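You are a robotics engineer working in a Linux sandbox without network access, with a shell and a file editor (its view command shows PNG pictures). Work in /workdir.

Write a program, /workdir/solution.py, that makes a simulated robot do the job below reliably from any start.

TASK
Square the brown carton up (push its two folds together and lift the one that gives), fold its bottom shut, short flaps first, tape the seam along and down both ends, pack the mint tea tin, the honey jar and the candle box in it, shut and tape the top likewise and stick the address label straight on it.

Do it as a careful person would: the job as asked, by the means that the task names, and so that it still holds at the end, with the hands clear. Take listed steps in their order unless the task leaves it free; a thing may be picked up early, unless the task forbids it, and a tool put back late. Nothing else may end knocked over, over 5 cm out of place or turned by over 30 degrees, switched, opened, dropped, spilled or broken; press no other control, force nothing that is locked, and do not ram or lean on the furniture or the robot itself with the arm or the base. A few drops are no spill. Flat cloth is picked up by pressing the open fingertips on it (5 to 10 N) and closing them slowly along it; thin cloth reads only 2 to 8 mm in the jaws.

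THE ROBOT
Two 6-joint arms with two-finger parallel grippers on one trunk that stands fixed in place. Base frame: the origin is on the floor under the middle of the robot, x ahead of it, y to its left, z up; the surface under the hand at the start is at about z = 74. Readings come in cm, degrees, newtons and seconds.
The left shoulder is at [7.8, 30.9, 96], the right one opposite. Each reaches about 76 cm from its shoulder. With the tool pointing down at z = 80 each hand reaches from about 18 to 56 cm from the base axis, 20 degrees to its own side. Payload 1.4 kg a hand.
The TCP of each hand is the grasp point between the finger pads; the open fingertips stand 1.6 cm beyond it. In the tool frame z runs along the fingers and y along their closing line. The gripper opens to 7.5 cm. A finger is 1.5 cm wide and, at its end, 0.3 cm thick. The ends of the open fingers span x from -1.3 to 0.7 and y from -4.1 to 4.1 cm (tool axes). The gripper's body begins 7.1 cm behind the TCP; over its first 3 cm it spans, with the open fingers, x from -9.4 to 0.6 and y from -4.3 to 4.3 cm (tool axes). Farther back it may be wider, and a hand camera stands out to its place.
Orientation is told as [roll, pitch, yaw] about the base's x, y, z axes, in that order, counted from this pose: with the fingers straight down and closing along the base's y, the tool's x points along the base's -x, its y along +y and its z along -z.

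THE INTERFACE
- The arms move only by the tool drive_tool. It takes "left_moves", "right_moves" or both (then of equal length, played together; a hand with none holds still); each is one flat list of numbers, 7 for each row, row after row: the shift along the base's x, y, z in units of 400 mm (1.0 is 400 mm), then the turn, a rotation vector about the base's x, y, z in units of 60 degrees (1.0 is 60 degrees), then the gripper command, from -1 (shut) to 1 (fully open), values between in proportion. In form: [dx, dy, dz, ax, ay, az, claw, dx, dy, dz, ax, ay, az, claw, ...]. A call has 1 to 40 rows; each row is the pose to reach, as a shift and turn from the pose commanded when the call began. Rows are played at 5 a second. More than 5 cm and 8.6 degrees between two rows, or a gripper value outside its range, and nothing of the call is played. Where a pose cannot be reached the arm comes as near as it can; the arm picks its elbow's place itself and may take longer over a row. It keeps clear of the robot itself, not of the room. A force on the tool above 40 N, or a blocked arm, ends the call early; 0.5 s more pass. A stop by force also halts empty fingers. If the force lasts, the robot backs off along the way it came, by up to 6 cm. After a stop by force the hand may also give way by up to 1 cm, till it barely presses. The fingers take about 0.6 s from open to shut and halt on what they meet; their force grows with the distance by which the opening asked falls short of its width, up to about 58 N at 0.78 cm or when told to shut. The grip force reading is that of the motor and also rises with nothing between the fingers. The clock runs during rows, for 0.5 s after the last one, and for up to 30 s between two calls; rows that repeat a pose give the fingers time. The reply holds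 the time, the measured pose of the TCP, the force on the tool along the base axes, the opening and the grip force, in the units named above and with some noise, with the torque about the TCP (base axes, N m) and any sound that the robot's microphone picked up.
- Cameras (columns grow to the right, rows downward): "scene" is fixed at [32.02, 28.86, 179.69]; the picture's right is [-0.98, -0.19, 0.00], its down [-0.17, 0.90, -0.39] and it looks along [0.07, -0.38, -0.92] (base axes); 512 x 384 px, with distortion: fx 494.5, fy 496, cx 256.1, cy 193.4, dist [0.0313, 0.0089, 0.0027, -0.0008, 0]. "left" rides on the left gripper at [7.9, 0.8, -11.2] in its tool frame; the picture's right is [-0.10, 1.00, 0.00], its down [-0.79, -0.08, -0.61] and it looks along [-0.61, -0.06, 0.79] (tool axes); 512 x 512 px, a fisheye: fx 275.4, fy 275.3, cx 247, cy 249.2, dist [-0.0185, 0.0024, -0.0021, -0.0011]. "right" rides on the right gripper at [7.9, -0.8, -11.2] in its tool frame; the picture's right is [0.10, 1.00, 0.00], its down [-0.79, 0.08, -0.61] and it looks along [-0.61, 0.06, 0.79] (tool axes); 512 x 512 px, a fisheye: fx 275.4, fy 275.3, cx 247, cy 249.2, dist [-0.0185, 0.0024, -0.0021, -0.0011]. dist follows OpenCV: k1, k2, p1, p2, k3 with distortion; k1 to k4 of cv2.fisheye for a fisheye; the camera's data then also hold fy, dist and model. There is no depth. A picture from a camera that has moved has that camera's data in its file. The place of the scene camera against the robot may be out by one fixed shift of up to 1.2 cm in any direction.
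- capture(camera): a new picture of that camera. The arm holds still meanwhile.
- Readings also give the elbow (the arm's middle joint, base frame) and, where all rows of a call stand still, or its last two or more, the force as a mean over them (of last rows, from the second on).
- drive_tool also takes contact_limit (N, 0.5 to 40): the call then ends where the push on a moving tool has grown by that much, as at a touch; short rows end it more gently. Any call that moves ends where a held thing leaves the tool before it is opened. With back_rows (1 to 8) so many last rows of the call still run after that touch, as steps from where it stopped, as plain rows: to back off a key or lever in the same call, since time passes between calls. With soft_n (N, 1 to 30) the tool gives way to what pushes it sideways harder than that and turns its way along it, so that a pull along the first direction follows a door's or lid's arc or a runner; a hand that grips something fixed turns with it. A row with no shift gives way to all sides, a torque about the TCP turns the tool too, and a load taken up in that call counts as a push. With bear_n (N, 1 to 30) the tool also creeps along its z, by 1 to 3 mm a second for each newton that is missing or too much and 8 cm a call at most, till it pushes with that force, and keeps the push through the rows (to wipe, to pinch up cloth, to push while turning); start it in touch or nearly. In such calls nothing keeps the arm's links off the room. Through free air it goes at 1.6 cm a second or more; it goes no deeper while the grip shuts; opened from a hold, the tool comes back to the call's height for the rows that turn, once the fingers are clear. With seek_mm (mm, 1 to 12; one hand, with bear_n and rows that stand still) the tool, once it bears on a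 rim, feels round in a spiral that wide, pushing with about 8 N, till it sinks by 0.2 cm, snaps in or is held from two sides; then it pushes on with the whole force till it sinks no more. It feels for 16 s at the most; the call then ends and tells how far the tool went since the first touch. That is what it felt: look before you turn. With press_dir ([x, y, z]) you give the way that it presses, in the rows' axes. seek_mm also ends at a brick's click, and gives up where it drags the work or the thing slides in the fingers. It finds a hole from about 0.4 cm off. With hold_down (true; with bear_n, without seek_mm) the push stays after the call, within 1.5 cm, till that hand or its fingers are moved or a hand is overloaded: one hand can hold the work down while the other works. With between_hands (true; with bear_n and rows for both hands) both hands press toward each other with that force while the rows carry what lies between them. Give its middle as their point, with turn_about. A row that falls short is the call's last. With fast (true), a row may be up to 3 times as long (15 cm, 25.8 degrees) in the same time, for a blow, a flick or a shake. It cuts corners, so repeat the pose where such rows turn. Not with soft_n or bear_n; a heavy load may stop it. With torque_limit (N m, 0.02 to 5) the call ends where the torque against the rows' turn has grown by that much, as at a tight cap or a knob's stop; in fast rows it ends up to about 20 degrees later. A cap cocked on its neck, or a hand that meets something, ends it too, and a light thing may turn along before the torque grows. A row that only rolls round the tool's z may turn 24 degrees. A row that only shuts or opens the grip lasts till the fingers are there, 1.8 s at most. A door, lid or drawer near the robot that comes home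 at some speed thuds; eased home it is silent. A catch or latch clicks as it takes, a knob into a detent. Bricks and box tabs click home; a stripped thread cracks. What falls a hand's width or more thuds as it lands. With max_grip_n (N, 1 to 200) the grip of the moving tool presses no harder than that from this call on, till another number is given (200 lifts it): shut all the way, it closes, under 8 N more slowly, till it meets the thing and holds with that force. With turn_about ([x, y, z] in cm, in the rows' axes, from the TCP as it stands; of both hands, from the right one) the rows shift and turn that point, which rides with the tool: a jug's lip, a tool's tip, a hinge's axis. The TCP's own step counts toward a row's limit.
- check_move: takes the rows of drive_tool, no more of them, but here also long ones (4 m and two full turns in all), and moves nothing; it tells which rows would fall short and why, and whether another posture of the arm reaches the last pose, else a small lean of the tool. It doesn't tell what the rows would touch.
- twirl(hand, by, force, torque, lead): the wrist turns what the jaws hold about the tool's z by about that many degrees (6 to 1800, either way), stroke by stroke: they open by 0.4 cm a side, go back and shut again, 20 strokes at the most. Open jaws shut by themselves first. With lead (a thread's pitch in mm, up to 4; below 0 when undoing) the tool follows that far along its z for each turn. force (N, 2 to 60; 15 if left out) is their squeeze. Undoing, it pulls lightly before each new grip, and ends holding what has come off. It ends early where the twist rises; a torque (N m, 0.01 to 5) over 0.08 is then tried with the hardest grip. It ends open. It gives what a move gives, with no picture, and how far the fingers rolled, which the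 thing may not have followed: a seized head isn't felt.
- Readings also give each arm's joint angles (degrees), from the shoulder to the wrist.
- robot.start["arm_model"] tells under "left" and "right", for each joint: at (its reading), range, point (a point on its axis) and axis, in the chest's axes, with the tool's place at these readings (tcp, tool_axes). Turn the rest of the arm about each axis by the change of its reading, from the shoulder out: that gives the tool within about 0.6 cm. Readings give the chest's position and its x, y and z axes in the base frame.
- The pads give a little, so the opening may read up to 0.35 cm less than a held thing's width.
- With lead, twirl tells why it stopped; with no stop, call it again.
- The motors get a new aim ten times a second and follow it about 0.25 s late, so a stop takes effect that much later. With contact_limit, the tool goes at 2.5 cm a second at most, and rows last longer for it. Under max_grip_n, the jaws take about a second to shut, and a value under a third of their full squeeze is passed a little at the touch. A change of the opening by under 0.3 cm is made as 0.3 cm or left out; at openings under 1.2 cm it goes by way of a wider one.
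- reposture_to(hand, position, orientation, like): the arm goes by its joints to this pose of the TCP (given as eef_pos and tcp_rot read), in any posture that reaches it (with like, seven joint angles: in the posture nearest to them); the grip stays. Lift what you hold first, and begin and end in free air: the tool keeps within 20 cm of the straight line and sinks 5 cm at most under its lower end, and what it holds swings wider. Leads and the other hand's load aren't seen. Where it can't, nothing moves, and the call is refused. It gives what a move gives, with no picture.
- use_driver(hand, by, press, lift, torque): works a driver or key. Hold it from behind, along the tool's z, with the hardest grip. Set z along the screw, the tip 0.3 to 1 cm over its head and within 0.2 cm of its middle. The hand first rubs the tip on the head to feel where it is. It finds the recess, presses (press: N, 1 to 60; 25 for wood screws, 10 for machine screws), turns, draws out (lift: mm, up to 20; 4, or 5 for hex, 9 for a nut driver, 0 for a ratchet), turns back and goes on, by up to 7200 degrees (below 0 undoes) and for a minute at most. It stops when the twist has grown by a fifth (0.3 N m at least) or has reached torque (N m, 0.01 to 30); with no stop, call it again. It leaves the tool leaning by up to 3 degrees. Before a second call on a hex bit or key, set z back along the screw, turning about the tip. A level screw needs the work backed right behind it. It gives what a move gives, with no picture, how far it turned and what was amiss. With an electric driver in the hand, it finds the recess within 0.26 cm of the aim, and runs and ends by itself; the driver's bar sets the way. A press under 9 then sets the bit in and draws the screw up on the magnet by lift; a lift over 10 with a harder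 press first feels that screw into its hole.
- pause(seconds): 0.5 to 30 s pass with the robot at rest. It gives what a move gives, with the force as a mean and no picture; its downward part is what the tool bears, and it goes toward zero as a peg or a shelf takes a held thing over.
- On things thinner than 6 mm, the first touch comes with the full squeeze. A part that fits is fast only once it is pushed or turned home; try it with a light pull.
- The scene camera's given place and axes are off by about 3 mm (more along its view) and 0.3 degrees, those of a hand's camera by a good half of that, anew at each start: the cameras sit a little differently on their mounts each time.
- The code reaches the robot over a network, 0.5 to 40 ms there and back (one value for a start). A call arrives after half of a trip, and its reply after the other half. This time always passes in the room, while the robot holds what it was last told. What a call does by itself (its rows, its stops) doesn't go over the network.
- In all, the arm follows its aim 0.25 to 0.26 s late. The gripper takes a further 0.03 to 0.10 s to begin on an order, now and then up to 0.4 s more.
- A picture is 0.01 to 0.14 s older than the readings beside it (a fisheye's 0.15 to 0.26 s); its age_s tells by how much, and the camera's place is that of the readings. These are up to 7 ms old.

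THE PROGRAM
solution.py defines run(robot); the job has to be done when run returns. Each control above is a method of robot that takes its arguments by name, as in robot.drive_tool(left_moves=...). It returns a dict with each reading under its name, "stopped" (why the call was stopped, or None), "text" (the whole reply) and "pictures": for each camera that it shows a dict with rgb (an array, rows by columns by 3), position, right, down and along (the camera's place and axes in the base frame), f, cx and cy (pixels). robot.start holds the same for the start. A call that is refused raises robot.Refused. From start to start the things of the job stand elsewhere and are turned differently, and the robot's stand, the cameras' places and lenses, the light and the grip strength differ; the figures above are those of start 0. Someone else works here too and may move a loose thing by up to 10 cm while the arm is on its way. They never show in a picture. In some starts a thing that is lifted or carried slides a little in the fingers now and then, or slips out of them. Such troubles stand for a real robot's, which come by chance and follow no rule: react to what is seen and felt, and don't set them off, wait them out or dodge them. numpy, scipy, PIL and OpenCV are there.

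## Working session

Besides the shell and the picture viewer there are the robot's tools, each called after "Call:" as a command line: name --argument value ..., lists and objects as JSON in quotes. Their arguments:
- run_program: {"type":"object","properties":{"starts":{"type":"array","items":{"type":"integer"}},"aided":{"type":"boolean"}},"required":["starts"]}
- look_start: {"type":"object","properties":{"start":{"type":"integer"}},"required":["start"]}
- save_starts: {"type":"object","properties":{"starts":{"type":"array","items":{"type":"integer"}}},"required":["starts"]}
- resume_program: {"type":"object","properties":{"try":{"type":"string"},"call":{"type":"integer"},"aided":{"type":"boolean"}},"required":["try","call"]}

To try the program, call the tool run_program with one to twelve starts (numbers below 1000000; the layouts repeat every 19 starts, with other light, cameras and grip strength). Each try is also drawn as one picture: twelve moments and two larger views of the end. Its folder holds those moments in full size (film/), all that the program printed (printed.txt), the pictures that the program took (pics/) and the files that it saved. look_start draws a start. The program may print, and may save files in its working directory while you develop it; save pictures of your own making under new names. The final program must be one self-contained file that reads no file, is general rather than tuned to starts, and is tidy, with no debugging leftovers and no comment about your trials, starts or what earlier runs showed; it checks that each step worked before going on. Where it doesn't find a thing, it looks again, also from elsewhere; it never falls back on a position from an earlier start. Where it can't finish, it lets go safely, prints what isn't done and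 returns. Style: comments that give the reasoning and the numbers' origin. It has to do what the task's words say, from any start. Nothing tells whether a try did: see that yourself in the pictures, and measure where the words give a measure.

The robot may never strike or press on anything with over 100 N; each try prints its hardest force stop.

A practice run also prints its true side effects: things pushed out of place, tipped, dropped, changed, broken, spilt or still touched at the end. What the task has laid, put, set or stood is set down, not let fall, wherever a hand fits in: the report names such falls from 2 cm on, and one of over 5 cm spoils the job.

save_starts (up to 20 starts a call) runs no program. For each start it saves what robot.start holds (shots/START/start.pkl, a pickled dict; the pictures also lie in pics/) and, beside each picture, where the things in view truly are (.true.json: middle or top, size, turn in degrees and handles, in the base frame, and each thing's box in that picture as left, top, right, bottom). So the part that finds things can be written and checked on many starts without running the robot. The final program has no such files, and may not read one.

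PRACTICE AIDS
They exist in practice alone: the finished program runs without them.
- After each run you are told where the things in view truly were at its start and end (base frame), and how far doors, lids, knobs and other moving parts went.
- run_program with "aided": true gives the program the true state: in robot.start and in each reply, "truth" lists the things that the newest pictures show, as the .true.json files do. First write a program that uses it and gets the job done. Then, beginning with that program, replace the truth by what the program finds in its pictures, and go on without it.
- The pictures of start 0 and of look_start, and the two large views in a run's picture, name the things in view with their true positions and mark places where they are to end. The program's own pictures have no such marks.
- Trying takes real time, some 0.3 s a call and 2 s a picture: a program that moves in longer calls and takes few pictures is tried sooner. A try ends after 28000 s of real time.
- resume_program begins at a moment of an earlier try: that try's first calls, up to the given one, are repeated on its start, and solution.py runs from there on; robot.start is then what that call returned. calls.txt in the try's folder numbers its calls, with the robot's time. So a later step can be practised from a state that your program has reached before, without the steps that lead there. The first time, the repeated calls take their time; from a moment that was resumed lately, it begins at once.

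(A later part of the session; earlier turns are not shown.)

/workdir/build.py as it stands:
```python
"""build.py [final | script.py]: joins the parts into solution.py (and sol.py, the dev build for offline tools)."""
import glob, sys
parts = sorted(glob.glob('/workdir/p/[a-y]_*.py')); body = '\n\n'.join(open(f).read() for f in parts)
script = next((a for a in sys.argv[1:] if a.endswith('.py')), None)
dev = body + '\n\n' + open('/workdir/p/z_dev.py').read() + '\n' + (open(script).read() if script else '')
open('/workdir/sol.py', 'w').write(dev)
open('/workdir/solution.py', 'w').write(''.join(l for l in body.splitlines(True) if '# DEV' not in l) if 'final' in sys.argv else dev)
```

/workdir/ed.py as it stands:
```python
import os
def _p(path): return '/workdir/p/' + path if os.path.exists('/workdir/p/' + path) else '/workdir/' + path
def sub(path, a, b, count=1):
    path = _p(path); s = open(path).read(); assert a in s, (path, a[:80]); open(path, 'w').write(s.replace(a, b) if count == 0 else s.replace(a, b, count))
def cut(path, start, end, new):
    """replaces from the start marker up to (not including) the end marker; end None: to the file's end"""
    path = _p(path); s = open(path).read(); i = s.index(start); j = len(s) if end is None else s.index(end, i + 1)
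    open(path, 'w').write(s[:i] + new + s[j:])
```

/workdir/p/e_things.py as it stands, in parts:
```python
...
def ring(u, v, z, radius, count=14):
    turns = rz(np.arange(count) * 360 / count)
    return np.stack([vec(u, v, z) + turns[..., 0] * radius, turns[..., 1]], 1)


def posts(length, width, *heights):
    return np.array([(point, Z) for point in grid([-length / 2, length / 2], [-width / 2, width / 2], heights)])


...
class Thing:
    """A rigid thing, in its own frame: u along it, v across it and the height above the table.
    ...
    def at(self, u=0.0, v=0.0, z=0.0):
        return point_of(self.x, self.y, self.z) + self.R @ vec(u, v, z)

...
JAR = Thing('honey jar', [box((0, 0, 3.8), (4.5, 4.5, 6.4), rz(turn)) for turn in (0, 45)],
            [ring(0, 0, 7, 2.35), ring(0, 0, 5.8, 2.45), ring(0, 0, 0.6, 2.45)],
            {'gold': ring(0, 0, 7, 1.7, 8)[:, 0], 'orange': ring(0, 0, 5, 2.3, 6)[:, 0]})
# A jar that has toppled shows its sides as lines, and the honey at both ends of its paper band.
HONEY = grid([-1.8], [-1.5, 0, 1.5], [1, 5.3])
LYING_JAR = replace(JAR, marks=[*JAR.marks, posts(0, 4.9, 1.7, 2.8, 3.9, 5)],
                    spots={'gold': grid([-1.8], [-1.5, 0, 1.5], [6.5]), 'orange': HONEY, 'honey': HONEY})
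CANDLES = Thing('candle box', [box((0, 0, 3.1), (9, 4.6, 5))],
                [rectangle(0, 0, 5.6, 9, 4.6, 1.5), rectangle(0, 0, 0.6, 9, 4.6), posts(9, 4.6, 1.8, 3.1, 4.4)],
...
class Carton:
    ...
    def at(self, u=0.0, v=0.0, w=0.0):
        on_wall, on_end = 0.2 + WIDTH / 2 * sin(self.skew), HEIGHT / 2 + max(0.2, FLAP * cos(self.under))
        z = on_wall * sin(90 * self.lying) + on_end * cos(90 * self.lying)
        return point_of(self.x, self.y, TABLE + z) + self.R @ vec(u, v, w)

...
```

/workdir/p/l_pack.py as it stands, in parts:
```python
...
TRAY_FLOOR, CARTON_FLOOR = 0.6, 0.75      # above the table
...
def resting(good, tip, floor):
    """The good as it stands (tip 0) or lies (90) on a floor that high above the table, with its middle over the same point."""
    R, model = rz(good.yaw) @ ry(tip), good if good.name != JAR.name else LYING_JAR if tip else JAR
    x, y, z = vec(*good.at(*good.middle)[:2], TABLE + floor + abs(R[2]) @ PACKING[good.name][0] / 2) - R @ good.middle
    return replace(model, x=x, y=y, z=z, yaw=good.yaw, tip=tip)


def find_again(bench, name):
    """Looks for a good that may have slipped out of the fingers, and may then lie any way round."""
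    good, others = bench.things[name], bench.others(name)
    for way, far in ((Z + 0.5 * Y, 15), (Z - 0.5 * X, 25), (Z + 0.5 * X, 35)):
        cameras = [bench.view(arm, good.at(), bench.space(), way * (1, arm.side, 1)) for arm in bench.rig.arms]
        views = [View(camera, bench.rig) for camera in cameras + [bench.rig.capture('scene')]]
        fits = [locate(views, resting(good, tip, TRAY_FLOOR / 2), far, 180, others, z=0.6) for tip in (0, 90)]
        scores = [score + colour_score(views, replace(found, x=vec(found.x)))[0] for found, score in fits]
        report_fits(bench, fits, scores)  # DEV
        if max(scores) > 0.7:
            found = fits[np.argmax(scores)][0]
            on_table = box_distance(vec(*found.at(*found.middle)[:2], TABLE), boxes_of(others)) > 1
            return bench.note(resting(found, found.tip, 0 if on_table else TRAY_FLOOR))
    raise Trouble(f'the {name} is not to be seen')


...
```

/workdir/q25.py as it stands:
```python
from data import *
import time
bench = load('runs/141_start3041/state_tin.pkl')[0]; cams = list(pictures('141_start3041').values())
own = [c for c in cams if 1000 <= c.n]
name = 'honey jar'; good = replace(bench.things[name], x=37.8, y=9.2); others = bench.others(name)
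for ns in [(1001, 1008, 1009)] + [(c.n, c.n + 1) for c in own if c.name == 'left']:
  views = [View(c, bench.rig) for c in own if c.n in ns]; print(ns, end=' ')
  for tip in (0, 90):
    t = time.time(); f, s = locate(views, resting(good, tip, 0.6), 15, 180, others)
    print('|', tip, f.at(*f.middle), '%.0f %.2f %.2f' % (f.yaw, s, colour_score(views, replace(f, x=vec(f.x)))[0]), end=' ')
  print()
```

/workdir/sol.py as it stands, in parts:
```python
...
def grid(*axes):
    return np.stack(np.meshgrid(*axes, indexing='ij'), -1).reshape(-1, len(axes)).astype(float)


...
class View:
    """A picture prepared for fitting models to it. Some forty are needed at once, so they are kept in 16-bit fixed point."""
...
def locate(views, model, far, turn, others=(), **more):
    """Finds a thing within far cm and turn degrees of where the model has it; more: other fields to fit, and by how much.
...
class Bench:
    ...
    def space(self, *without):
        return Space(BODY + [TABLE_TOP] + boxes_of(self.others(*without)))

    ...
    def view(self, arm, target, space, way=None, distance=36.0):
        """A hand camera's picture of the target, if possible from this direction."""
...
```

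```bash
cd /workdir && cat > /tmp/e.py <<'EOF'
from ed import *
cut('e_things.py', 'HONEY = grid', 'CANDLES = Thing(', '''HONEY = grid([-1.5], [-1.7, 0, 1.7], [1.1, 3, 5, 5.4])
LYING_JAR = replace(JAR, marks=[ring(0, 0, 7, 2.3), ring(0, 0, 5.9, 2.3), ring(0, 0, 0.7, 2.2), posts(0, 5.1, 1.6, 2.4, 3.2, 4, 4.8)],
                    spots={'gold': grid([-1.5], [-1.5, 0, 1.5], [6.6]), 'orange': HONEY, 'honey': HONEY})
''')
cut('l_pack.py', '    for way, far in ((Z + 0.5 * Y, 15)', '        scores = [score', '''    for far, distance in ((15, 32), (30, 42)):
        views = [View(bench.view(arm, good.at(), bench.space(), Z + 0.5 * way, distance), bench.rig)
                 for arm in bench.rig.arms for way in (arm.side * X, arm.side * Y)]
        fits = [locate(views, resting(good, tip, TRAY_FLOOR / 2), far, 180, others, z=0.6) for tip in (0, 90)]
''')
sub('l_pack.py', 'if max(scores) > 0.7:', 'if max(scores) > 0.5:')
EOF
PYTHONPATH=. python3 /tmp/e.py; python3 build.py x2.py && python3 q25.py
```

```text
(1001, 1008, 1009) | 0 [35.7 -5.7 77.8] 0 0.39 0.14 | 90 [31.8 15.8 77.1] 104 0.51 0.12 
(1001, 1002) | 0 [32.2 13.9 77.8] 0 0.40 0.12 | 90 [31.9 15.8 77.1] 104 0.58 0.11 
(1008, 1009) | 0 [35.7 -5.7 77.8] 0 0.51 0.16 | 90 [31.7 15.7 77.1] 104 0.52 0.08 
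(1014, 1015) | 0 [31.1 13.9 77.8] 0 0.39 0.03 | 90 [32.  15.8 77.1] 104 0.58 0.09 
(1018, 1019) | 0 [30.1 16.1 77.8] 0 0.47 0.04 | 90 [31.3 16.7 77.1] 29 0.47 0.05 
(1022, 1023) | 0 [30.2 17.9 77.8] 0 0.40 0.04 | 90 [31.2 17.3 77.1] 23 0.47 0.07 
(1026, 1027) | 0 [30.4 18.5 77.8] 0 0.30 0.11 | 90 [30.9 17.5 77.1] 17 0.49 0.05 
(1050, 1051) | 0 [31.6 13.2 77.8] 0 0.45 0.06 | 90 [31.8 15.8 77.1] 106 0.56 0.12 
(1057, 1058) | 0 [31.  19.7 77.8] 0 0.29 0.09 | 90 [31.6 15.8 77.1] 103 0.54 0.08 
(1063, 1064) | 0 [30.3 19.2 77.8] 0 0.35 0.13 | 90 [31.8 15.7 77.1] 102 0.51 0.09 
(1083, 1084) | 0 [31.6 13.2 77.8] 0 0.48 0.06 | 90 [31.9 15.8 77.1] 106 0.57 0.11 
(1090, 1091) | 0 [25.2 16.9 77.8] 0 0.34 0.05 | 90 [31.7 15.7 77.1] 103 0.52 0.08 
(1096, 1097) | 0 [33.5  0.9 77.8] 0 0.28 0.06 | 90 [30.6 16.7 77.1] 121 0.45 0.02 
(1100, 1101) | 0 [30.2 17.8 77.8] 0 0.38 0.04 | 90 [31.8 15.6 77.1] 104 0.70 0.11 
(1104, 1105) | 0 [29.1 -1.5 77.8] 0 0.25 0.12 | 90 [29.7 -4.7 77.1] 30 0.33 0.11 
(1108, 1109) | 0 [30.9 13.7 77.8] 0 0.38 0.06 | 90 [31.4 15.6 77.1] 105 0.52 0.13 
```

Call:
run_program --starts '[1,3,5,7,9,12,14,18]' --aided true

```text
start 1: the program ran to its end; ended at 602 s after 515 calls; force stops 0; side effects: gift tea on the floor; gift tea was dropped, not set down; picture: runs/142_start1/film.png
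truly, at the start (base frame, cm): mint tea tin middle [26.2, 20.3, 78.0], turned -75.0 degrees; brown carton inside top [29.2, -16.3, 81.8], turned -116.0 degrees; honey jar middle [28.1, 13.2, 77.8], turned -75.0 degrees; candle box middle [30.0, 6.0, 77.1], turned 15.0 degrees; address label middle [45.9, 7.9, 81.5], turned -99.0 degrees; brown carton back top flap middle [34.1, -35.4, 75.1], turned to 0.0 degrees (shut 90.0, open 0.0); brown carton front top flap middle [40.7, -22.0, 74.2], turned to 0.0 degrees (shut 90.0, open 0.0); brown carton back wall middle [26.3, -31.6, 75.1], turned to 178.0 degrees (shut 90.0, open 0.0); brown carton left top flap middle [42.0, -18.7, 74.8], turned to 0.0 degrees (shut 90.0, open 0.0); brown carton left wall middle [34.6, -15.0, 74.8], turned to 2.0 degrees (shut 90.0, open 0.0); gift tray middle [28.1, 13.2, 74.7], turned -75.0 degrees; brown carton back bottom flap middle [18.6, -27.7, 75.1], turned to 0.0 degrees (shut 90.0, open 0.0); brown carton front bottom flap middle [25.3, -14.3, 74.2], turned to 0.0 degrees (shut 90.0, open 0.0); brown carton left bottom flap middle [27.2, -11.3, 74.8], turned to 0.0 degrees (shut 90.0, open 0.0); label feeder middle [48.5, 7.6, 77.7], turned -99.0 degrees; leaflet middle [67.0, -26.2, 87.3], turned -100.0 degrees
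truly, at the end (base frame, cm): brown carton middle [33.0, -18.2, 74.2], turned -116.0 degrees; brown carton inside top [29.2, -16.3, 81.8], turned -116.0 degrees; honey jar middle [28.2, 12.6, 77.8], turned 58.0 degrees; candle box middle [34.9, 14.7, 77.8], turned 68.0 degrees; address label middle [45.9, 7.9, 81.5], turned -99.0 degrees; label feeder middle [48.5, 7.5, 77.7], turned -99.0 degrees; gift tray middle [28.1, 13.2, 74.7], turned -75.0 degrees; brown carton left wall middle [34.6, -15.0, 74.8], turned to 2.0 degrees (shut 90.0, open 0.0); brown carton left top flap middle [42.0, -18.7, 74.8], turned to 0.0 degrees (shut 90.0, open 0.0); brown carton left bottom flap middle [27.2, -11.3, 74.8], turned to 0.0 degrees (shut 90.0, open 0.0); brown carton front top flap middle [40.7, -22.0, 74.2], turned to 0.0 degrees (shut 90.0, open 0.0); brown carton front bottom flap middle [25.3, -14.3, 74.2], turned to 0.0 degrees (shut 90.0, open 0.0); leaflet middle [67.0, -26.2, 87.3], turned -100.0 degrees; brown carton back wall middle [26.3, -31.6, 75.1], turned to 178.0 degrees (shut 90.0, open 0.0); brown carton back top flap middle [34.1, -35.4, 75.1], turned to 0.0 degrees (shut 90.0, open 0.0); brown carton back bottom flap middle [18.6, -27.7, 75.1], turned to 0.0 degrees (shut 90.0, open 0.0)
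truly, parts that move: brown carton back top flap turns from 90 (shut) to 0 (open) degrees: 0 at the start, 0 to 0 on the way, 0 at the end; brown carton front top flap turns from 90 (shut) to 0 (open) degrees: 0 at the start, 0 to 0 on the way, 0 at the end; brown carton back wall turns from 90 (shut) to 0 (open) degrees: 178 at the start, 178 to 178 on the way, 178 at the end; brown carton left top flap turns from 90 (shut) to 0 (open) degrees: 0 at the start, 0 to 0 on the way, 0 at the end; brown carton left wall turns from 90 (shut) to 0 (open) degrees: 2 at the start, 2 to 2 on the way, 2 at the end; brown carton back bottom flap turns from 90 (shut) to 0 (open) degrees: 0 at the start, 0 to 0 on the way, 0 at the end; brown carton front bottom flap turns from 90 (shut) to 0 (open) degrees: 0 at the start, 0 to 0 on the way, 0 at the end; brown carton left bottom flap turns from 90 (shut) to 0 (open) degrees: 0 at the start, 0 to 0 on the way, 0 at the end
wall 646 cpu 60

start 3: the program ran to its end; ended at 365 s after 337 calls; force stops 0; side effects: gift honey was dropped, not set down; picture: runs/142_start3/film.png
truly, at the start (base frame, cm): brown carton middle [37.5, -16.0, 74.2], turned -90.0 degrees; mint tea tin middle [31.1, 2.7, 78.0], turned 95.0 degrees; brown carton inside top [33.3, -16.0, 81.8], turned -90.0 degrees; honey jar middle [30.4, 10.1, 77.8], turned 95.0 degrees; candle box middle [29.7, 17.5, 77.1], turned -175.0 degrees; address label middle [49.4, 12.0, 81.5], turned -90.0 degrees; gift tray middle [30.4, 10.1, 74.7], turned 95.0 degrees; brown carton back wall middle [37.5, -31.0, 75.1], turned to 178.0 degrees (shut 90.0, open 0.0); brown carton back bottom flap middle [28.9, -31.0, 75.1], turned to 0.0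 degrees (shut 90.0, open 0.0); brown carton right wall middle [37.5, -34.5, 74.4], turned to 2.0 degrees (shut 90.0, open 0.0); brown carton front bottom flap middle [28.9, -16.0, 74.2], turned to 0.0 degrees (shut 90.0, open 0.0); brown carton left wall middle [37.5, -12.5, 74.8], turned to 2.0 degrees (shut 90.0, open 0.0); brown carton back top flap middle [46.2, -31.0, 75.1], turned to 0.0 degrees (shut 90.0, open 0.0); brown carton right bottom flap middle [29.3, -34.5, 74.4], turned to -0.0 degrees (shut 90.0, open 0.0); brown carton left bottom flap middle [29.3, -12.5, 74.8], turned to 0.0 degrees (shut 90.0, open 0.0); brown carton front top flap middle [46.2, -16.0, 74.2], turned to 0.0 degrees (shut 90.0, open 0.0)
truly, at the end (base frame, cm): brown carton middle [37.5, -16.0, 74.2], turned -90.0 degrees; mint tea tin middle [30.2, 2.1, 78.5], turned 50.0 degrees; brown carton inside top [33.3, -16.0, 81.8], turned -90.0 degrees; honey jar middle [35.9, 12.0, 77.7], turned 100.0 degrees; candle box middle [34.3, 24.3, 76.5], turned -170.0 degrees; address label middle [49.4, 12.0, 81.5], turned -90.0 degrees; gift tray middle [30.4, 10.1, 74.7], turned 95.0 degrees; label feeder middle [52.0, 12.0, 77.7], turned -90.0 degrees; brown carton left wall middle [37.5, -12.5, 74.8], turned to 2.0 degrees (shut 90.0, open 0.0); brown carton left top flap middle [45.8, -12.5, 74.8], turned to 0.0 degrees (shut 90.0, open 0.0); brown carton left bottom flap middle [29.3, -12.5, 74.8], turned to 0.0 degrees (shut 90.0, open 0.0); brown carton front top flap middle [46.2, -16.0, 74.2], turned to 0.0 degrees (shut 90.0, open 0.0); brown carton front bottom flap middle [28.9, -16.0, 74.2], turned to 0.0 degrees (shut 90.0, open 0.0); brown carton back wall middle [37.5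, -31.0, 75.1], turned to 178.0 degrees (shut 90.0, open 0.0); leaflet middle [69.0, -20.0, 87.3], turned -90.0 degrees; brown carton back top flap middle [46.2, -31.0, 75.1], turned to 0.0 degrees (shut 90.0, open 0.0)
truly, parts that move: brown carton back wall turns from 90 (shut) to 0 (open) degrees: 178 at the start, 178 to 178 on the way, 178 at the end; brown carton back bottom flap turns from 90 (shut) to 0 (open) degrees: 0 at the start, 0 to 0 on the way, 0 at the end; brown carton right wall turns from 90 (shut) to 0 (open) degrees: 2 at the start, 2 to 2 on the way, 2 at the end; brown carton front bottom flap turns from 90 (shut) to 0 (open) degrees: 0 at the start, 0 to 0 on the way, 0 at the end; brown carton left wall turns from 90 (shut) to 0 (open) degrees: 2 at the start, 2 to 2 on the way, 2 at the end; brown carton back top flap turns from 90 (shut) to 0 (open) degrees: 0 at the start, 0 to 0 on the way, 0 at the end; brown carton right bottom flap turns from 90 (shut) to 0 (open) degrees: -0 at the start, -0 to -0 on the way, -0 at the end; brown carton left bottom flap turns from 90 (shut) to 0 (open) degrees: 0 at the start, 0 to 0 on the way, 0 at the end
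wall 402 cpu 30

start 5: the program ran to its end; ended at 364 s after 351 calls; force stops 0; side effects: none; picture: runs/142_start5/film.png
truly, at the start (base frame, cm): brown carton middle [43.8, -11.3, 74.2], turned -76.0 degrees; mint tea tin middle [36.4, 19.0, 78.0], turned 79.0 degrees; brown carton inside top [39.8, -12.3, 81.8], turned -76.0 degrees; honey jar middle [37.8, 26.3, 77.8], turned 79.0 degrees; candle box middle [39.2, 33.6, 77.1], turned 169.0 degrees; address label middle [54.4, 15.8, 81.5], turned -74.0 degrees; brown carton left bottom flap middle [35.0, -9.9, 74.8], turned to 0.0 degrees (shut 90.0, open 0.0); brown carton front bottom flap middle [35.5, -13.4, 74.2], turned to 0.0 degrees (shut 90.0, open 0.0); brown carton left wall middle [43.0, -7.9, 74.8], turned to 2.0 degrees (shut 90.0, open 0.0); brown carton left top flap middle [51.0, -6.0, 74.8], turned to 0.0 degrees (shut 90.0, open 0.0); brown carton back bottom flap middle [39.0, -27.9, 75.1], turned to 0.0 degrees (shut 90.0, open 0.0); brown carton front top flap middle [52.2, -9.3, 74.2], turned to 0.0 degrees (shut 90.0, open 0.0); brown carton back wall middle [47.4, -25.9, 75.1], turned to 178.0 degrees (shut 90.0, open 0.0); gift tray middle [37.8, 26.3, 74.7], turned 79.0 degrees; brown carton back top flap middle [55.8, -23.8, 75.1], turned to 0.0 degrees (shut 90.0, open 0.0); label feeder middle [56.9, 16.5, 77.7], turned -74.0 degrees
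truly, at the end (base frame, cm): brown carton middle [43.8, -11.3, 74.2], turned -76.0 degrees; mint tea tin middle [34.3, 19.9, 78.0], turned 112.0 degrees; brown carton inside top [39.8, -12.3, 81.8], turned -76.0 degrees; honey jar middle [39.8, 19.5, 77.1], turned -158.0 degrees; candle box middle [45.0, 32.1, 77.9], turned 170.0 degrees; address label middle [54.4, 15.8, 81.5], turned -74.0 degrees; gift tray middle [37.8, 26.3, 74.7], turned 79.0 degrees; label feeder middle [56.9, 16.5, 77.7], turned -74.0 degrees; brown carton left top flap middle [51.0, -6.0, 74.8], turned to 0.0 degrees (shut 90.0, open 0.0); brown carton left wall middle [43.0, -7.9, 74.8], turned to 2.0 degrees (shut 90.0, open 0.0); brown carton front top flap middle [52.2, -9.3, 74.2], turned to 0.0 degrees (shut 90.0, open 0.0); brown carton left bottom flap middle [35.0, -9.9, 74.8], turned to 0.0 degrees (shut 90.0, open 0.0); brown carton front bottom flap middle [35.5, -13.4, 74.2], turned to 0.0 degrees (shut 90.0, open 0.0); leaflet middle [76.9, -1.8, 87.3], turned -88.0 degrees; brown carton back top flap middle [55.8, -23.8, 75.1], turned to 0.0 degrees (shut 90.0, open 0.0); brown carton back wall middle [47.4, -25.9, 75.1], turned to 178.0 degrees (shut 90.0, open 0.0)
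truly, parts that move: brown carton left bottom flap turns from 90 (shut) to 0 (open) degrees: 0 at the start, 0 to 0 on the way, 0 at the end; brown carton front bottom flap turns from 90 (shut) to 0 (open) degrees: 0 at the start, 0 to 0 on the way, 0 at the end; brown carton left wall turns from 90 (shut) to 0 (open) degrees: 2 at the start, 2 to 2 on the way, 2 at the end; brown carton left top flap turns from 90 (shut) to 0 (open) degrees: 0 at the start, 0 to 0 on the way, 0 at the end; brown carton back bottom flap turns from 90 (shut) to 0 (open) degrees: 0 at the start, 0 to 0 on the way, 0 at the end; brown carton front top flap turns from 90 (shut) to 0 (open) degrees: 0 at the start, 0 to 0 on the way, 0 at the end; brown carton back wall turns from 90 (shut) to 0 (open) degrees: 178 at the start, 178 to 178 on the way, 178 at the end; brown carton back top flap turns from 90 (shut) to 0 (open) degrees: 0 at the start, 0 to 0 on the way, 0 at the end
wall 399 cpu 31

start 7: the program ran to its end; ended at 311 s after 285 calls; force stops 0; side effects: none; picture: runs/142_start7/film.png
truly, at the start (base frame, cm): brown carton middle [29.7, -19.0, 74.2], turned -93.0 degrees; mint tea tin middle [31.7, 10.4, 78.0], turned 114.0 degrees; brown carton inside top [25.5, -18.7, 81.8], turned -93.0 degrees; honey jar middle [28.8, 17.1, 77.8], turned 114.0 degrees; candle box middle [25.8, 23.9, 77.1], turned -156.0 degrees; address label middle [44.7, 3.8, 81.5], turned -92.0 degrees; gift tray middle [28.8, 17.1, 74.7], turned 114.0 degrees; brown carton left wall middle [29.9, -15.5, 74.8], turned to 2.0 degrees (shut 90.0, open 0.0); brown carton left bottom flap middle [21.7, -15.0, 74.8], turned to 0.0 degrees (shut 90.0, open 0.0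); brown carton left top flap middle [38.2, -15.9, 74.8], turned to 0.0 degrees (shut 90.0, open 0.0); label feeder middle [47.2, 3.7, 77.7], turned -92.0 degrees; brown carton front bottom flap middle [21.1, -18.5, 74.2], turned to 0.0 degrees (shut 90.0, open 0.0); brown carton front top flap middle [38.4, -19.5, 74.2], turned to 0.0 degrees (shut 90.0, open 0.0); brown carton back wall middle [28.9, -33.9, 75.1], turned to 178.0 degrees (shut 90.0, open 0.0); brown carton back bottom flap middle [20.3, -33.4, 75.1], turned to 0.0 degrees (shut 90.0, open 0.0); brown carton back top flap middle [37.5, -34.4, 75.1], turned to 0.0 degrees (shut 90.0, open 0.0)
truly, at the end (base frame, cm): brown carton middle [29.7, -19.0, 74.2], turned -93.0 degrees; mint tea tin middle [31.6, 10.5, 78.4], turned 61.0 degrees; brown carton inside top [25.5, -18.7, 81.8], turned -93.0 degrees; honey jar middle [28.8, 17.1, 77.8], turned 115.0 degrees; candle box middle [34.7, 25.4, 77.5], turned -164.0 degrees; address label middle [44.7, 3.8, 81.5], turned -92.0 degrees; brown carton right wall middle [28.7, -37.5, 74.4], turned to 2.0 degrees (shut 90.0, open 0.0); brown carton back wall middle [28.9, -33.9, 75.1], turned to 178.0 degrees (shut 90.0, open 0.0); brown carton right bottom flap middle [20.4, -37.0, 74.4], turned to -0.0 degrees (shut 90.0, open 0.0); brown carton back bottom flap middle [20.3, -33.4, 75.1], turned to 0.0 degrees (shut 90.0, open 0.0); brown carton right top flap middle [36.9, -37.9, 74.4], turned to -0.0 degrees (shut 90.0, open 0.0); brown carton back top flap middle [37.5, -34.4, 75.1], turned to 0.0 degrees (shut 90.0, open 0.0); red tape gun middle [32.8, -60.2, 76.9], turned 9.0 degrees; brown carton front bottom flap middle [21.1, -18.5, 74.2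], turned to 0.0 degrees (shut 90.0, open 0.0); brown carton front top flap middle [38.4, -19.5, 74.2], turned to 0.0 degrees (shut 90.0, open 0.0); gift tray middle [28.8, 17.1, 74.7], turned 114.0 degrees
truly, parts that move: brown carton left wall turns from 90 (shut) to 0 (open) degrees: 2 at the start, 2 to 2 on the way, 2 at the end; brown carton left bottom flap turns from 90 (shut) to 0 (open) degrees: 0 at the start, 0 to 0 on the way, 0 at the end; brown carton left top flap turns from 90 (shut) to 0 (open) degrees: 0 at the start, 0 to 0 on the way, 0 at the end; brown carton front bottom flap turns from 90 (shut) to 0 (open) degrees: 0 at the start, 0 to 0 on the way, 0 at the end; brown carton front top flap turns from 90 (shut) to 0 (open) degrees: 0 at the start, 0 to 0 on the way, 0 at the end; brown carton back wall turns from 90 (shut) to 0 (open) degrees: 178 at the start, 178 to 178 on the way, 178 at the end; brown carton back bottom flap turns from 90 (shut) to 0 (open) degrees: 0 at the start, 0 to 0 on the way, 0 at the end; brown carton back top flap turns from 90 (shut) to 0 (open) degrees: 0 at the start, 0 to 0 on the way, 0 at the end
wall 345 cpu 24

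start 9: the program ran to its end; ended at 325 s after 291 calls; force stops 0; side effects: none; picture: runs/142_start9/film.png
truly, at the start (base frame, cm): brown carton middle [34.6, -24.7, 74.2], turned -117.0 degrees; mint tea tin middle [27.6, 5.9, 78.0], turned 96.0 degrees; brown carton inside top [30.9, -22.8, 81.8], turned -117.0 degrees; honey jar middle [26.8, 13.2, 77.8], turned 96.0 degrees; candle box middle [26.0, 20.6, 77.1], turned -174.0 degrees; address label middle [44.8, 10.1, 81.5], turned -92.0 degrees; brown carton left wall middle [36.2, -21.6, 74.8], turned to 2.0 degrees (shut 90.0, open 0.0); brown carton left bottom flap middle [28.9, -17.8, 74.8], turned to 0.0 degrees (shut 90.0, open 0.0); brown carton front bottom flap middle [26.9, -20.7, 74.2], turned to 0.0 degrees (shut 90.0, open 0.0); brown carton left top flap middle [43.5, -25.3, 74.8], turned to 0.0 degrees (shut 90.0, open 0.0); brown carton front top flap middle [42.3, -28.6, 74.2], turned to 0.0 degrees (shut 90.0, open 0.0); brown carton back wall middle [27.8, -38.0, 75.1], turned to 178.0 degrees (shut 90.0, open 0.0); brown carton back bottom flap middle [20.1, -34.1, 75.1], turned to 0.0 degrees (shut 90.0, open 0.0); brown carton back top flap middle [35.4, -42.0, 75.1], turned to 0.0 degrees (shut 90.0, open 0.0); leaflet middle [62.2, -22.2, 87.3], turned -92.0 degrees; gift tray middle [26.8, 13.2, 74.7], turned 96.0 degrees
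truly, at the end (base frame, cm): brown carton middle [34.6, -24.7, 74.2], turned -117.0 degrees; mint tea tin middle [32.1, 8.6, 78.5], turned 73.0 degrees; brown carton inside top [30.9, -22.8, 81.8], turned -117.0 degrees; honey jar middle [26.2, 13.6, 77.8], turned -170.0 degrees; candle box middle [34.2, 16.5, 77.8], turned 174.0 degrees; address label middle [44.8, 10.1, 81.5], turned -92.0 degrees; label feeder middle [47.4, 10.0, 77.7], turned -92.0 degrees; gift tray middle [26.7, 13.3, 74.7], turned 96.0 degrees; brown carton left bottom flap middle [28.9, -17.8, 74.8], turned to 0.0 degrees (shut 90.0, open 0.0); brown carton left wall middle [36.2, -21.6, 74.8], turned to 2.0 degrees (shut 90.0, open 0.0); brown carton left top flap middle [43.5, -25.3, 74.8], turned to 0.0 degrees (shut 90.0, open 0.0); brown carton front bottom flap middle [26.9, -20.7, 74.2], turned to 0.0 degrees (shut 90.0, open 0.0); leaflet middle [62.2, -22.2, 87.3], turned -92.0 degrees; brown carton front top flap middle [42.3, -28.6, 74.2], turned to 0.0 degrees (shut 90.0, open 0.0); brown carton back bottom flap middle [20.1, -34.1, 75.1], turned to 0.0 degrees (shut 90.0, open 0.0); brown carton back wall middle [27.8, -38.0, 75.1], turned to 178.0 degrees (shut 90.0, open 0.0)
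truly, parts that move: brown carton left wall turns from 90 (shut) to 0 (open) degrees: 2 at the start, 2 to 2 on the way, 2 at the end; brown carton left bottom flap turns from 90 (shut) to 0 (open) degrees: 0 at the start, 0 to 0 on the way, 0 at the end; brown carton front bottom flap turns from 90 (shut) to 0 (open) degrees: 0 at the start, 0 to 0 on the way, 0 at the end; brown carton left top flap turns from 90 (shut) to 0 (open) degrees: 0 at the start, 0 to 0 on the way, 0 at the end; brown carton front top flap turns from 90 (shut) to 0 (open) degrees: 0 at the start, 0 to 0 on the way, 0 at the end; brown carton back wall turns from 90 (shut) to 0 (open) degrees: 178 at the start, 178 to 178 on the way, 178 at the end; brown carton back bottom flap turns from 90 (shut) to 0 (open) degrees: 0 at the start, 0 to 0 on the way, 0 at the end; brown carton back top flap turns from 90 (shut) to 0 (open) degrees: 0 at the start, 0 to 0 on the way, 0 at the end
wall 346 cpu 25

start 12: the program ran to its end; ended at 328 s after 283 calls; force stops 0; side effects: gift honey was dropped, not set down; picture: runs/142_start12/film.png
truly, at the start (base frame, cm): brown carton middle [35.8, -4.8, 74.2], turned -92.0 degrees; mint tea tin middle [32.3, 28.3, 78.0], turned -75.0 degrees; brown carton inside top [31.6, -4.6, 81.8], turned -92.0 degrees; honey jar middle [34.3, 21.2, 77.8], turned -75.0 degrees; candle box middle [36.2, 14.1, 77.1], turned 15.0 degrees; address label middle [49.5, 25.7, 81.5], turned -84.0 degrees; gift tray middle [34.3, 21.2, 74.7], turned -75.0 degrees; brown carton front bottom flap middle [27.1, -4.4, 74.2], turned to 0.0 degrees (shut 90.0, open 0.0); brown carton left bottom flap middle [27.7, -1.0, 74.8], turned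 to 0.0 degrees (shut 90.0, open 0.0); brown carton back bottom flap middle [26.6, -19.4, 75.1], turned to 0.0 degrees (shut 90.0, open 0.0); brown carton left wall middle [35.9, -1.3, 74.8], turned to 2.0 degrees (shut 90.0, open 0.0); label feeder middle [52.1, 26.0, 77.7], turned -84.0 degrees; brown carton back wall middle [35.2, -19.8, 75.1], turned to 178.0 degrees (shut 90.0, open 0.0); brown carton left top flap middle [44.1, -1.6, 74.8], turned to 0.0 degrees (shut 90.0, open 0.0); brown carton front top flap middle [44.4, -5.1, 74.2], turned to 0.0 degrees (shut 90.0, open 0.0); brown carton back top flap middle [43.8, -20.1, 75.1], turned to 0.0 degrees (shut 90.0, open 0.0)
truly, at the end (base frame, cm): mint tea tin middle [32.3, 28.7, 78.4], turned 114.0 degrees; brown carton inside top [31.6, -4.6, 81.8], turned -92.0 degrees; honey jar middle [36.5, 24.7, 77.8], turned 159.0 degrees; candle box middle [47.4, 15.8, 77.3], turned -15.0 degrees; address label middle [49.5, 25.7, 81.5], turned -84.0 degrees; gift tray middle [34.3, 21.2, 74.7], turned -75.0 degrees; label feeder middle [52.1, 26.0, 77.7], turned -84.0 degrees; red tape gun middle [37.8, -43.3, 76.9], turned 23.0 degrees; brown carton left bottom flap middle [27.7, -1.0, 74.8], turned to 0.0 degrees (shut 90.0, open 0.0); brown carton left wall middle [35.9, -1.3, 74.8], turned to 2.0 degrees (shut 90.0, open 0.0); brown carton left top flap middle [44.1, -1.6, 74.8], turned to 0.0 degrees (shut 90.0, open 0.0); brown carton front bottom flap middle [27.1, -4.4, 74.2], turned to 0.0 degrees (shut 90.0, open 0.0); brown carton right bottom flap middle [26.8, -23.0, 74.4], turned to -0.0 degrees (shut 90.0, open 0.0); brown carton right wall middle [35.1, -23.3, 74.4], turned to 2.0 degrees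 (shut 90.0, open 0.0); brown carton back bottom flap middle [26.6, -19.4, 75.1], turned to 0.0 degrees (shut 90.0, open 0.0); brown carton front top flap middle [44.4, -5.1, 74.2], turned to 0.0 degrees (shut 90.0, open 0.0)
truly, parts that move: brown carton front bottom flap turns from 90 (shut) to 0 (open) degrees: 0 at the start, 0 to 0 on the way, 0 at the end; brown carton left bottom flap turns from 90 (shut) to 0 (open) degrees: 0 at the start, 0 to 0 on the way, 0 at the end; brown carton back bottom flap turns from 90 (shut) to 0 (open) degrees: 0 at the start, 0 to 0 on the way, 0 at the end; brown carton left wall turns from 90 (shut) to 0 (open) degrees: 2 at the start, 2 to 2 on the way, 2 at the end; brown carton back wall turns from 90 (shut) to 0 (open) degrees: 178 at the start, 178 to 178 on the way, 178 at the end; brown carton left top flap turns from 90 (shut) to 0 (open) degrees: 0 at the start, 0 to 0 on the way, 0 at the end; brown carton front top flap turns from 90 (shut) to 0 (open) degrees: 0 at the start, 0 to 0 on the way, 0 at the end; brown carton back top flap turns from 90 (shut) to 0 (open) degrees: 0 at the start, 0 to 0 on the way, 0 at the end
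wall 358 cpu 26

start 14: the program ran to its end; ended at 393 s after 349 calls; force stops 0; side effects: gift honey was dropped, not set down; gift candles was dropped, not set down; picture: runs/142_start14/film.png
truly, at the start (base frame, cm): brown carton middle [27.3, -21.2, 74.2], turned -84.0 degrees; mint tea tin middle [27.8, 3.5, 78.0], turned 82.0 degrees; brown carton inside top [23.1, -21.7, 81.8], turned -84.0 degrees; honey jar middle [28.8, 10.8, 77.8], turned 82.0 degrees; candle box middle [29.9, 18.2, 77.1], turned 172.0 degrees; address label middle [44.9, 10.5, 81.5], turned -87.0 degrees; brown carton left wall middle [26.9, -17.7, 74.8], turned to 2.0 degrees (shut 90.0, open 0.0); brown carton left top flap middle [35.1, -16.9, 74.8], turned to 0.0 degrees (shut 90.0, open 0.0); brown carton left bottom flap middle [18.7, -18.6, 74.8], turned to 0.0 degrees (shut 90.0, open 0.0); brown carton front top flap middle [35.9, -20.3, 74.2], turned to 0.0 degrees (shut 90.0, open 0.0); brown carton front bottom flap middle [18.7, -22.2, 74.2], turned to 0.0 degrees (shut 90.0, open 0.0); brown carton back wall middle [28.9, -36.1, 75.1], turned to 178.0 degrees (shut 90.0, open 0.0); brown carton back top flap middle [37.4, -35.2, 75.1], turned to 0.0 degrees (shut 90.0, open 0.0); brown carton back bottom flap middle [20.3, -37.1, 75.1], turned to 0.0 degrees (shut 90.0, open 0.0); gift tray middle [28.8, 10.8, 74.7], turned 82.0 degrees; label feeder middle [47.5, 10.7, 77.7], turned -87.0 degrees
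truly, at the end (base frame, cm): brown carton middle [27.3, -21.2, 74.2], turned -84.0 degrees; mint tea tin middle [26.4, 3.8, 78.4], turned -149.0 degrees; honey jar middle [38.5, 12.7, 77.2], turned -153.0 degrees; candle box middle [38.1, 24.4, 77.1], turned -114.0 degrees; address label middle [45.0, 10.5, 81.5], turned -87.0 degrees; gift tray middle [28.8, 10.8, 74.7], turned 82.0 degrees; label feeder middle [47.6, 10.7, 77.7], turned -87.0 degrees; brown carton left top flap middle [35.1, -16.9, 74.8], turned to 0.0 degrees (shut 90.0, open 0.0); brown carton left wall middle [26.9, -17.7, 74.8], turned to 2.0 degrees (shut 90.0, open 0.0); brown carton front top flap middle [35.9, -20.3, 74.2], turned to 0.0 degrees (shut 90.0, open 0.0); brown carton left bottom flap middle [18.7, -18.6, 74.8], turned to 0.0 degrees (shut 90.0, open 0.0); brown carton front bottom flap middle [18.7, -22.2, 74.2], turned to 0.0 degrees (shut 90.0, open 0.0)
truly, parts that move: brown carton left wall turns from 90 (shut) to 0 (open) degrees: 2 at the start, 2 to 2 on the way, 2 at the end; brown carton left top flap turns from 90 (shut) to 0 (open) degrees: 0 at the start, 0 to 0 on the way, 0 at the end; brown carton left bottom flap turns from 90 (shut) to 0 (open) degrees: 0 at the start, 0 to 0 on the way, 0 at the end; brown carton front top flap turns from 90 (shut) to 0 (open) degrees: 0 at the start, 0 to 0 on the way, 0 at the end; brown carton front bottom flap turns from 90 (shut) to 0 (open) degrees: 0 at the start, 0 to 0 on the way, 0 at the end; brown carton back wall turns from 90 (shut) to 0 (open) degrees: 178 at the start, 178 to 178 on the way, 178 at the end; brown carton back top flap turns from 90 (shut) to 0 (open) degrees: 0 at the start, 0 to 0 on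 the way, 0 at the end; brown carton back bottom flap turns from 90 (shut) to 0 (open) degrees: 0 at the start, 0 to 0 on the way, 0 at the end
wall 439 cpu 36

start 18: the program ran to its end; ended at 280 s after 263 calls; force stops 0; side effects: none; picture: runs/142_start18/film.png
truly, at the start (base frame, cm): brown carton middle [40.7, -8.1, 74.2], turned -85.0 degrees; mint tea tin middle [31.5, 24.4, 78.0], turned -90.0 degrees; brown carton inside top [36.5, -8.5, 81.8], turned -85.0 degrees; honey jar middle [31.5, 17.0, 77.8], turned -90.0 degrees; candle box middle [31.5, 9.6, 77.1], turned 0.0 degrees; address label middle [49.4, 17.0, 81.5], turned -90.0 degrees; brown carton front bottom flap middle [32.1, -8.8, 74.2], turned to 0.0 degrees (shut 90.0, open 0.0); brown carton left bottom flap middle [32.2, -5.3, 74.8], turned to 0.0 degrees (shut 90.0, open 0.0); brown carton left wall middle [40.4, -4.6, 74.8], turned to 2.0 degrees (shut 90.0, open 0.0); brown carton back bottom flap middle [33.3, -23.8, 75.1], turned to 0.0 degrees (shut 90.0, open 0.0); brown carton back wall middle [41.9, -23.1, 75.1], turned to 178.0 degrees (shut 90.0, open 0.0); brown carton left top flap middle [48.7, -4.0, 74.8], turned to 0.0 degrees (shut 90.0, open 0.0); brown carton front top flap middle [49.3, -7.4, 74.2], turned to 0.0 degrees (shut 90.0, open 0.0); brown carton back top flap middle [50.5, -22.4, 75.1], turned to 0.0 degrees (shut 90.0, open 0.0); gift tray middle [31.5, 17.0, 74.7], turned -90.0 degrees; leaflet middle [69.0, -15.0, 87.3], turned -90.0 degrees
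truly, at the end (base frame, cm): brown carton middle [40.7, -8.1, 74.2], turned -85.0 degrees; mint tea tin middle [27.3, 24.5, 77.9], turned -66.0 degrees; brown carton inside top [36.5, -8.5, 81.8], turned -85.0 degrees; honey jar middle [42.8, 18.0, 76.5], turned -137.0 degrees; candle box middle [42.1, 10.0, 77.3], turned 16.0 degrees; address label middle [49.4, 17.0, 81.5], turned -90.0 degrees; gift tray middle [31.5, 17.0, 74.7], turned -90.0 degrees; brown carton left bottom flap middle [32.2, -5.3, 74.8], turned to 0.0 degrees (shut 90.0, open 0.0); brown carton left wall middle [40.4, -4.6, 74.8], turned to 2.0 degrees (shut 90.0, open 0.0); brown carton front bottom flap middle [32.1, -8.8, 74.2], turned to 0.0 degrees (shut 90.0, open 0.0); brown carton left top flap middle [48.7, -4.0, 74.8], turned to 0.0 degrees (shut 90.0, open 0.0); label feeder middle [52.0, 17.0, 77.7], turned -90.0 degrees; brown carton front top flap middle [49.3, -7.4, 74.2], turned to 0.0 degrees (shut 90.0, open 0.0); brown carton back bottom flap middle [33.3, -23.8, 75.1], turned to 0.0 degrees (shut 90.0, open 0.0); brown carton back wall middle [41.9, -23.1, 75.1], turned to 178.0 degrees (shut 90.0, open 0.0); brown carton back top flap middle [50.5, -22.4, 75.1], turned to 0.0 degrees (shut 90.0, open 0.0)
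truly, parts that move: brown carton front bottom flap turns from 90 (shut) to 0 (open) degrees: 0 at the start, 0 to 0 on the way, 0 at the end; brown carton left bottom flap turns from 90 (shut) to 0 (open) degrees: 0 at the start, 0 to 0 on the way, 0 at the end; brown carton left wall turns from 90 (shut) to 0 (open) degrees: 2 at the start, 2 to 2 on the way, 2 at the end; brown carton back bottom flap turns from 90 (shut) to 0 (open) degrees: 0 at the start, 0 to 0 on the way, 0 at the end; brown carton back wall turns from 90 (shut) to 0 (open) degrees: 178 at the start, 178 to 178 on the way, 178 at the end; brown carton left top flap turns from 90 (shut) to 0 (open) degrees: 0 at the start, 0 to 0 on the way, 0 at the end; brown carton front top flap turns from 90 (shut) to 0 (open) degrees: 0 at the start, 0 to 0 on the way, 0 at the end; brown carton back top flap turns from 90 (shut) to 0 (open) degrees: 0 at the start, 0 to 0 on the way, 0 at the end
wall 293 cpu 20
```

```bash
cd /workdir && cat > sd.sh <<'EOF'
#!/bin/bash
for d in $(ls -d runs/$1_start* | sort -V); do echo "== ${d##*start}"; grep -a -E "FITS|RETRY|NOT DONE|RESULT|Error" $d/out.txt | sed -E "s/mint tea |honey | box//g; s/\[.*//; s/  FITS //" | cut -c1-170; done
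EOF
chmod +x sd.sh; ./sd.sh 142
```

```text
== 1
jar | tip 0 26.1 20.7 78.0 y0 e0.34 c0.16 | tip 90 40.7 17.9 76.5 y-8 e0.55 c0.15 | TRUE 41.1 18.0 76.5 y-97 t90 <177>
  !! RETRY no hand can get at the jar where it has fallen 
jar | tip 0 26.0 20.9 78.4 y-8 e0.31 c0.26 | tip 90 40.9 18.1 76.5 y-4 e0.43 c0.16 | TRUE 41.1 18.0 76.5 y-97 t90 <195>
  !! RETRY no hand can get at the jar where it has fallen 
jar | tip 0 26.0 18.2 76.7 y-4 e0.31 c0.20 | tip 90 41.0 18.0 76.5 y-6 e0.48 c0.16 | TRUE 41.1 18.0 76.5 y-97 t90 <213>
  !! RETRY no hand can get at the jar where it has fallen 
jar | tip 0 26.1 21.0 78.3 y-6 e0.27 c0.25 | tip 90 40.9 18.0 76.6 y-6 e0.45 c0.17 | TRUE 41.1 18.0 76.5 y-97 t90 <231>
RESULT jar 28.3 12.6 77.8 0
tin | tip 0 29.5 14.1 77.5 y-219 e0.22 c0.05 | tip 90 24.6 10.2 76.8 y16 e0.09 c0.10 | TRUE 54.2 39.1 2.5 y-173 t89 <339>
tin | tip 0 23.9 -12.6 77.2 y-119 e0.23 c0.04 | tip 90 25.3 10.7 76.2 y28 e0.21 c0.07 | TRUE 54.2 39.1 2.5 y-173 t89 <351>
  !! RETRY the tin is not to be seen 
tin | tip 0 28.9 14.0 77.0 y-56 e0.19 c0.07 | tip 90 22.8 12.9 76.9 y-11 e0.19 c0.12 | TRUE 54.2 39.1 2.5 y-173 t89 <367>
tin | tip 0 23.9 -12.4 77.3 y153 e0.23 c0.05 | tip 90 25.8 10.2 76.7 y43 e0.21 c0.06 | TRUE 54.2 39.1 2.5 y-173 t89 <379>
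  !! RETRY the tin is not to be seen 
tin | tip 0 28.9 14.0 76.9 y-61 e0.19 c0.07 | tip 90 25.1 11.1 76.2 y30 e0.22 c0.07 | TRUE 54.2 39.1 2.5 y-173 t89 <395>
tin | tip 0 28.5 13.2 78.0 y-135 e0.25 c0.10 | tip 90 25.9 10.2 76.6 y44 e0.25 c0.07 | TRUE 54.2 39.1 2.5 y-173 t89 <407>
  !! RETRY the tin is not to be seen 
tin | tip 0 29.2 14.1 77.1 y-36 e0.21 c0.05 | tip 90 25.1 10.5 77.2 y22 e0.11 c0.07 | TRUE 54.2 39.1 2.5 y-173 t89 <423>
tin | tip 0 27.7 -5.9 77.2 y-119 e0.22 c0.05 | tip 90 25.9 10.4 77.0 y42 e0.20 c0.06 | TRUE 54.2 39.1 2.5 y-173 t89 <435>
  !! RETRY the tin is not to be seen 
tin | tip 0 29.0 14.0 77.0 y121 e0.22 c0.07 | tip 90 26.4 10.7 77.1 y25 e0.20 c0.07 | TRUE 54.2 39.1 2.5 y-173 t89 <451>
tin | tip 0 28.4 13.2 77.8 y-138 e0.23 c0.10 | tip 90 25.9 10.1 76.5 y42 e0.19 c0.05 | TRUE 54.2 39.1 2.5 y-173 t89 <463>
  !! RETRY the tin is not to be seen 
NOT DONE tin the tin is not to be seen
RESULT tin 54.2 39.1 2.5 89
candle | tip 0 35.4 14.8 77.7 y-111 e0.42 c0.25 | tip 90 34.4 12.9 78.0 y-114 e0.22 c0.24 | TRUE 34.9 14.7 77.8 y68 t77 <515>
RESULT candle 34.9 14.7 77.8 77
== 3
tin | tip 0 34.0 4.1 77.0 y-89 e0.38 c0.13 | tip 90 34.1 4.2 77.3 y90 e0.50 c0.21 | TRUE 34.4 4.3 77.4 y5 t89 <161>
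RESULT tin 30.1 2.1 78.5 9
jar | tip 0 30.0 2.2 78.4 y0 e0.41 c0.42 | tip 90 34.9 12.8 77.1 y3 e0.43 c0.25 | TRUE 35.6 13.0 77.7 y95 t76 <293>
RESULT jar 35.6 13.0 77.7 76
candle | tip 0 34.1 24.1 76.6 y-168 e0.67 c0.21 | tip 90 35.4 24.2 78.3 y134 e0.15 c0.15 | TRUE 34.3 24.3 76.5 y-170 t0 <337>
RESULT candle 34.3 24.3 76.5 0
== 5
tin | tip 0 45.8 16.2 76.9 y-6 e0.32 c0.11 | tip 90 46.7 16.3 76.4 y-5 e0.50 c0.12 | TRUE 46.7 16.1 76.5 y86 t89 <179>
RESULT tin 35.4 20.2 78.0 0
candle | tip 0 44.7 32.3 77.6 y-7 e0.40 c0.20 | tip 90 43.0 33.0 79.7 y-186 e0.14 c0.19 | TRUE 45.0 32.1 77.9 y170 t10 <307>
RESULT candle 45.0 32.1 77.9 10
jar | tip 0 33.7 19.1 76.9 y-0 e0.31 c0.29 | tip 90 39.7 19.6 76.7 y-71 e0.36 c0.13 | TRUE 39.8 19.5 77.1 y-158 t90 <351>
RESULT jar 39.8 19.5 77.1 90
== 7
tin | tip 0 32.8 12.0 77.1 y-68 e0.42 c0.06 | tip 90 32.8 11.9 76.9 y-250 e0.54 c0.16 | TRUE 33.0 12.0 77.1 y112 t89 <181>
RESULT tin 31.5 10.7 78.4 11
candle | tip 0 34.8 25.6 77.2 y14 e0.41 c0.26 | tip 90 32.5 24.4 78.0 y191 e0.15 c0.19 | TRUE 34.7 25.4 77.5 y-165 t13 <261>
RESULT candle 34.7 25.4 77.5 13
NOT DONE jar the fingers missed the jar
RESULT jar 28.8 17.1 77.8 0
== 9
jar | tip 0 27.4 4.4 76.6 y-2 e0.38 c0.26 | tip 90 26.9 11.6 77.1 y97 e0.54 c0.15 | TRUE 27.0 11.6 77.1 y6 t90 <165>
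RESULT jar 26.2 13.6 77.8 0
candle | tip 0 33.7 16.4 77.3 y-182 e0.34 c0.24 | tip 90 34.4 19.0 78.3 y-11 e0.18 c0.16 | TRUE 34.2 16.5 77.8 y174 t16 <245>
RESULT candle 34.2 16.5 77.8 16
tin | tip 0 31.7 8.6 78.4 y72 e0.45 c0.21 | tip 90 33.7 12.1 76.4 y-119 e0.22 c0.12 | TRUE 32.1 8.6 78.5 y73 t11 <291>
RESULT tin 32.1 8.6 78.5 11
== 12
jar | tip 0 36.5 24.7 77.7 y-2 e0.71 c0.10 | tip 90 37.6 24.9 77.1 y7 e0.28 c0.09 | TRUE 36.4 24.8 77.8 y160 t180 <165>
RESULT jar 36.4 24.8 77.8 180
candle | tip 0 46.5 12.5 76.1 y-10 e0.31 c0.34 | tip 90 44.8 12.4 78.3 y73 e0.15 c0.27 | TRUE 46.9 13.4 78.2 y-14 t43 <209>
RESULT candle 46.9 13.4 78.2 43
tin | tip 0 29.6 28.3 76.8 y-98 e0.35 c0.06 | tip 90 29.6 28.4 77.1 y84 e0.46 c0.12 | TRUE 29.6 28.6 77.6 y-84 t81 <253>
RESULT tin 32.3 28.7 78.4 12
== 14
tin | tip 0 38.9 -0.6 76.8 y-73 e0.34 c0.08 | tip 90 39.4 -0.4 76.5 y17 e0.53 c0.12 | TRUE 39.4 -0.4 76.5 y108 t89 <165>
RESULT tin 26.9 3.7 78.4 8
jar | tip 0 37.5 10.4 77.0 y-0 e0.30 c0.09 | tip 90 37.2 12.0 77.3 y86 e0.36 c0.16 | TRUE 38.5 12.7 77.2 y-154 t75 <273>
  !! RETRY no hand can get at the jar where it has fallen 
jar | tip 0 25.9 3.8 78.3 y86 e0.32 c0.20 | tip 90 37.8 14.0 76.0 y246 e0.25 c0.12 | TRUE 38.5 12.7 77.2 y-154 t75 <291>
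RESULT jar 38.5 12.7 77.2 75
candle | tip 0 38.1 24.4 76.9 y-111 e0.45 c0.27 | tip 90 36.9 22.9 79.0 y-108 e0.26 c0.28 | TRUE 38.1 24.4 77.1 y-114 t90 <349>
RESULT candle 38.1 24.4 77.1 90
== 18
jar | tip 0 31.1 25.2 77.5 y-0 e0.41 c0.26 | tip 90 42.3 18.6 76.2 y133 e0.40 c0.06 | TRUE 42.8 18.0 76.5 y-137 t90 <165>
RESULT jar 42.8 18.0 76.5 90
NOT DONE tin there is no room for the left arm
RESULT tin 27.3 24.5 77.9 89
candle | tip 0 42.5 10.2 77.6 y-166 e0.42 c0.28 | tip 90 40.0 9.7 78.6 y-77 e0.16 c0.22 | TRUE 42.1 10.0 77.3 y16 t10 <263>
RESULT candle 42.1 10.0 77.3 10
```

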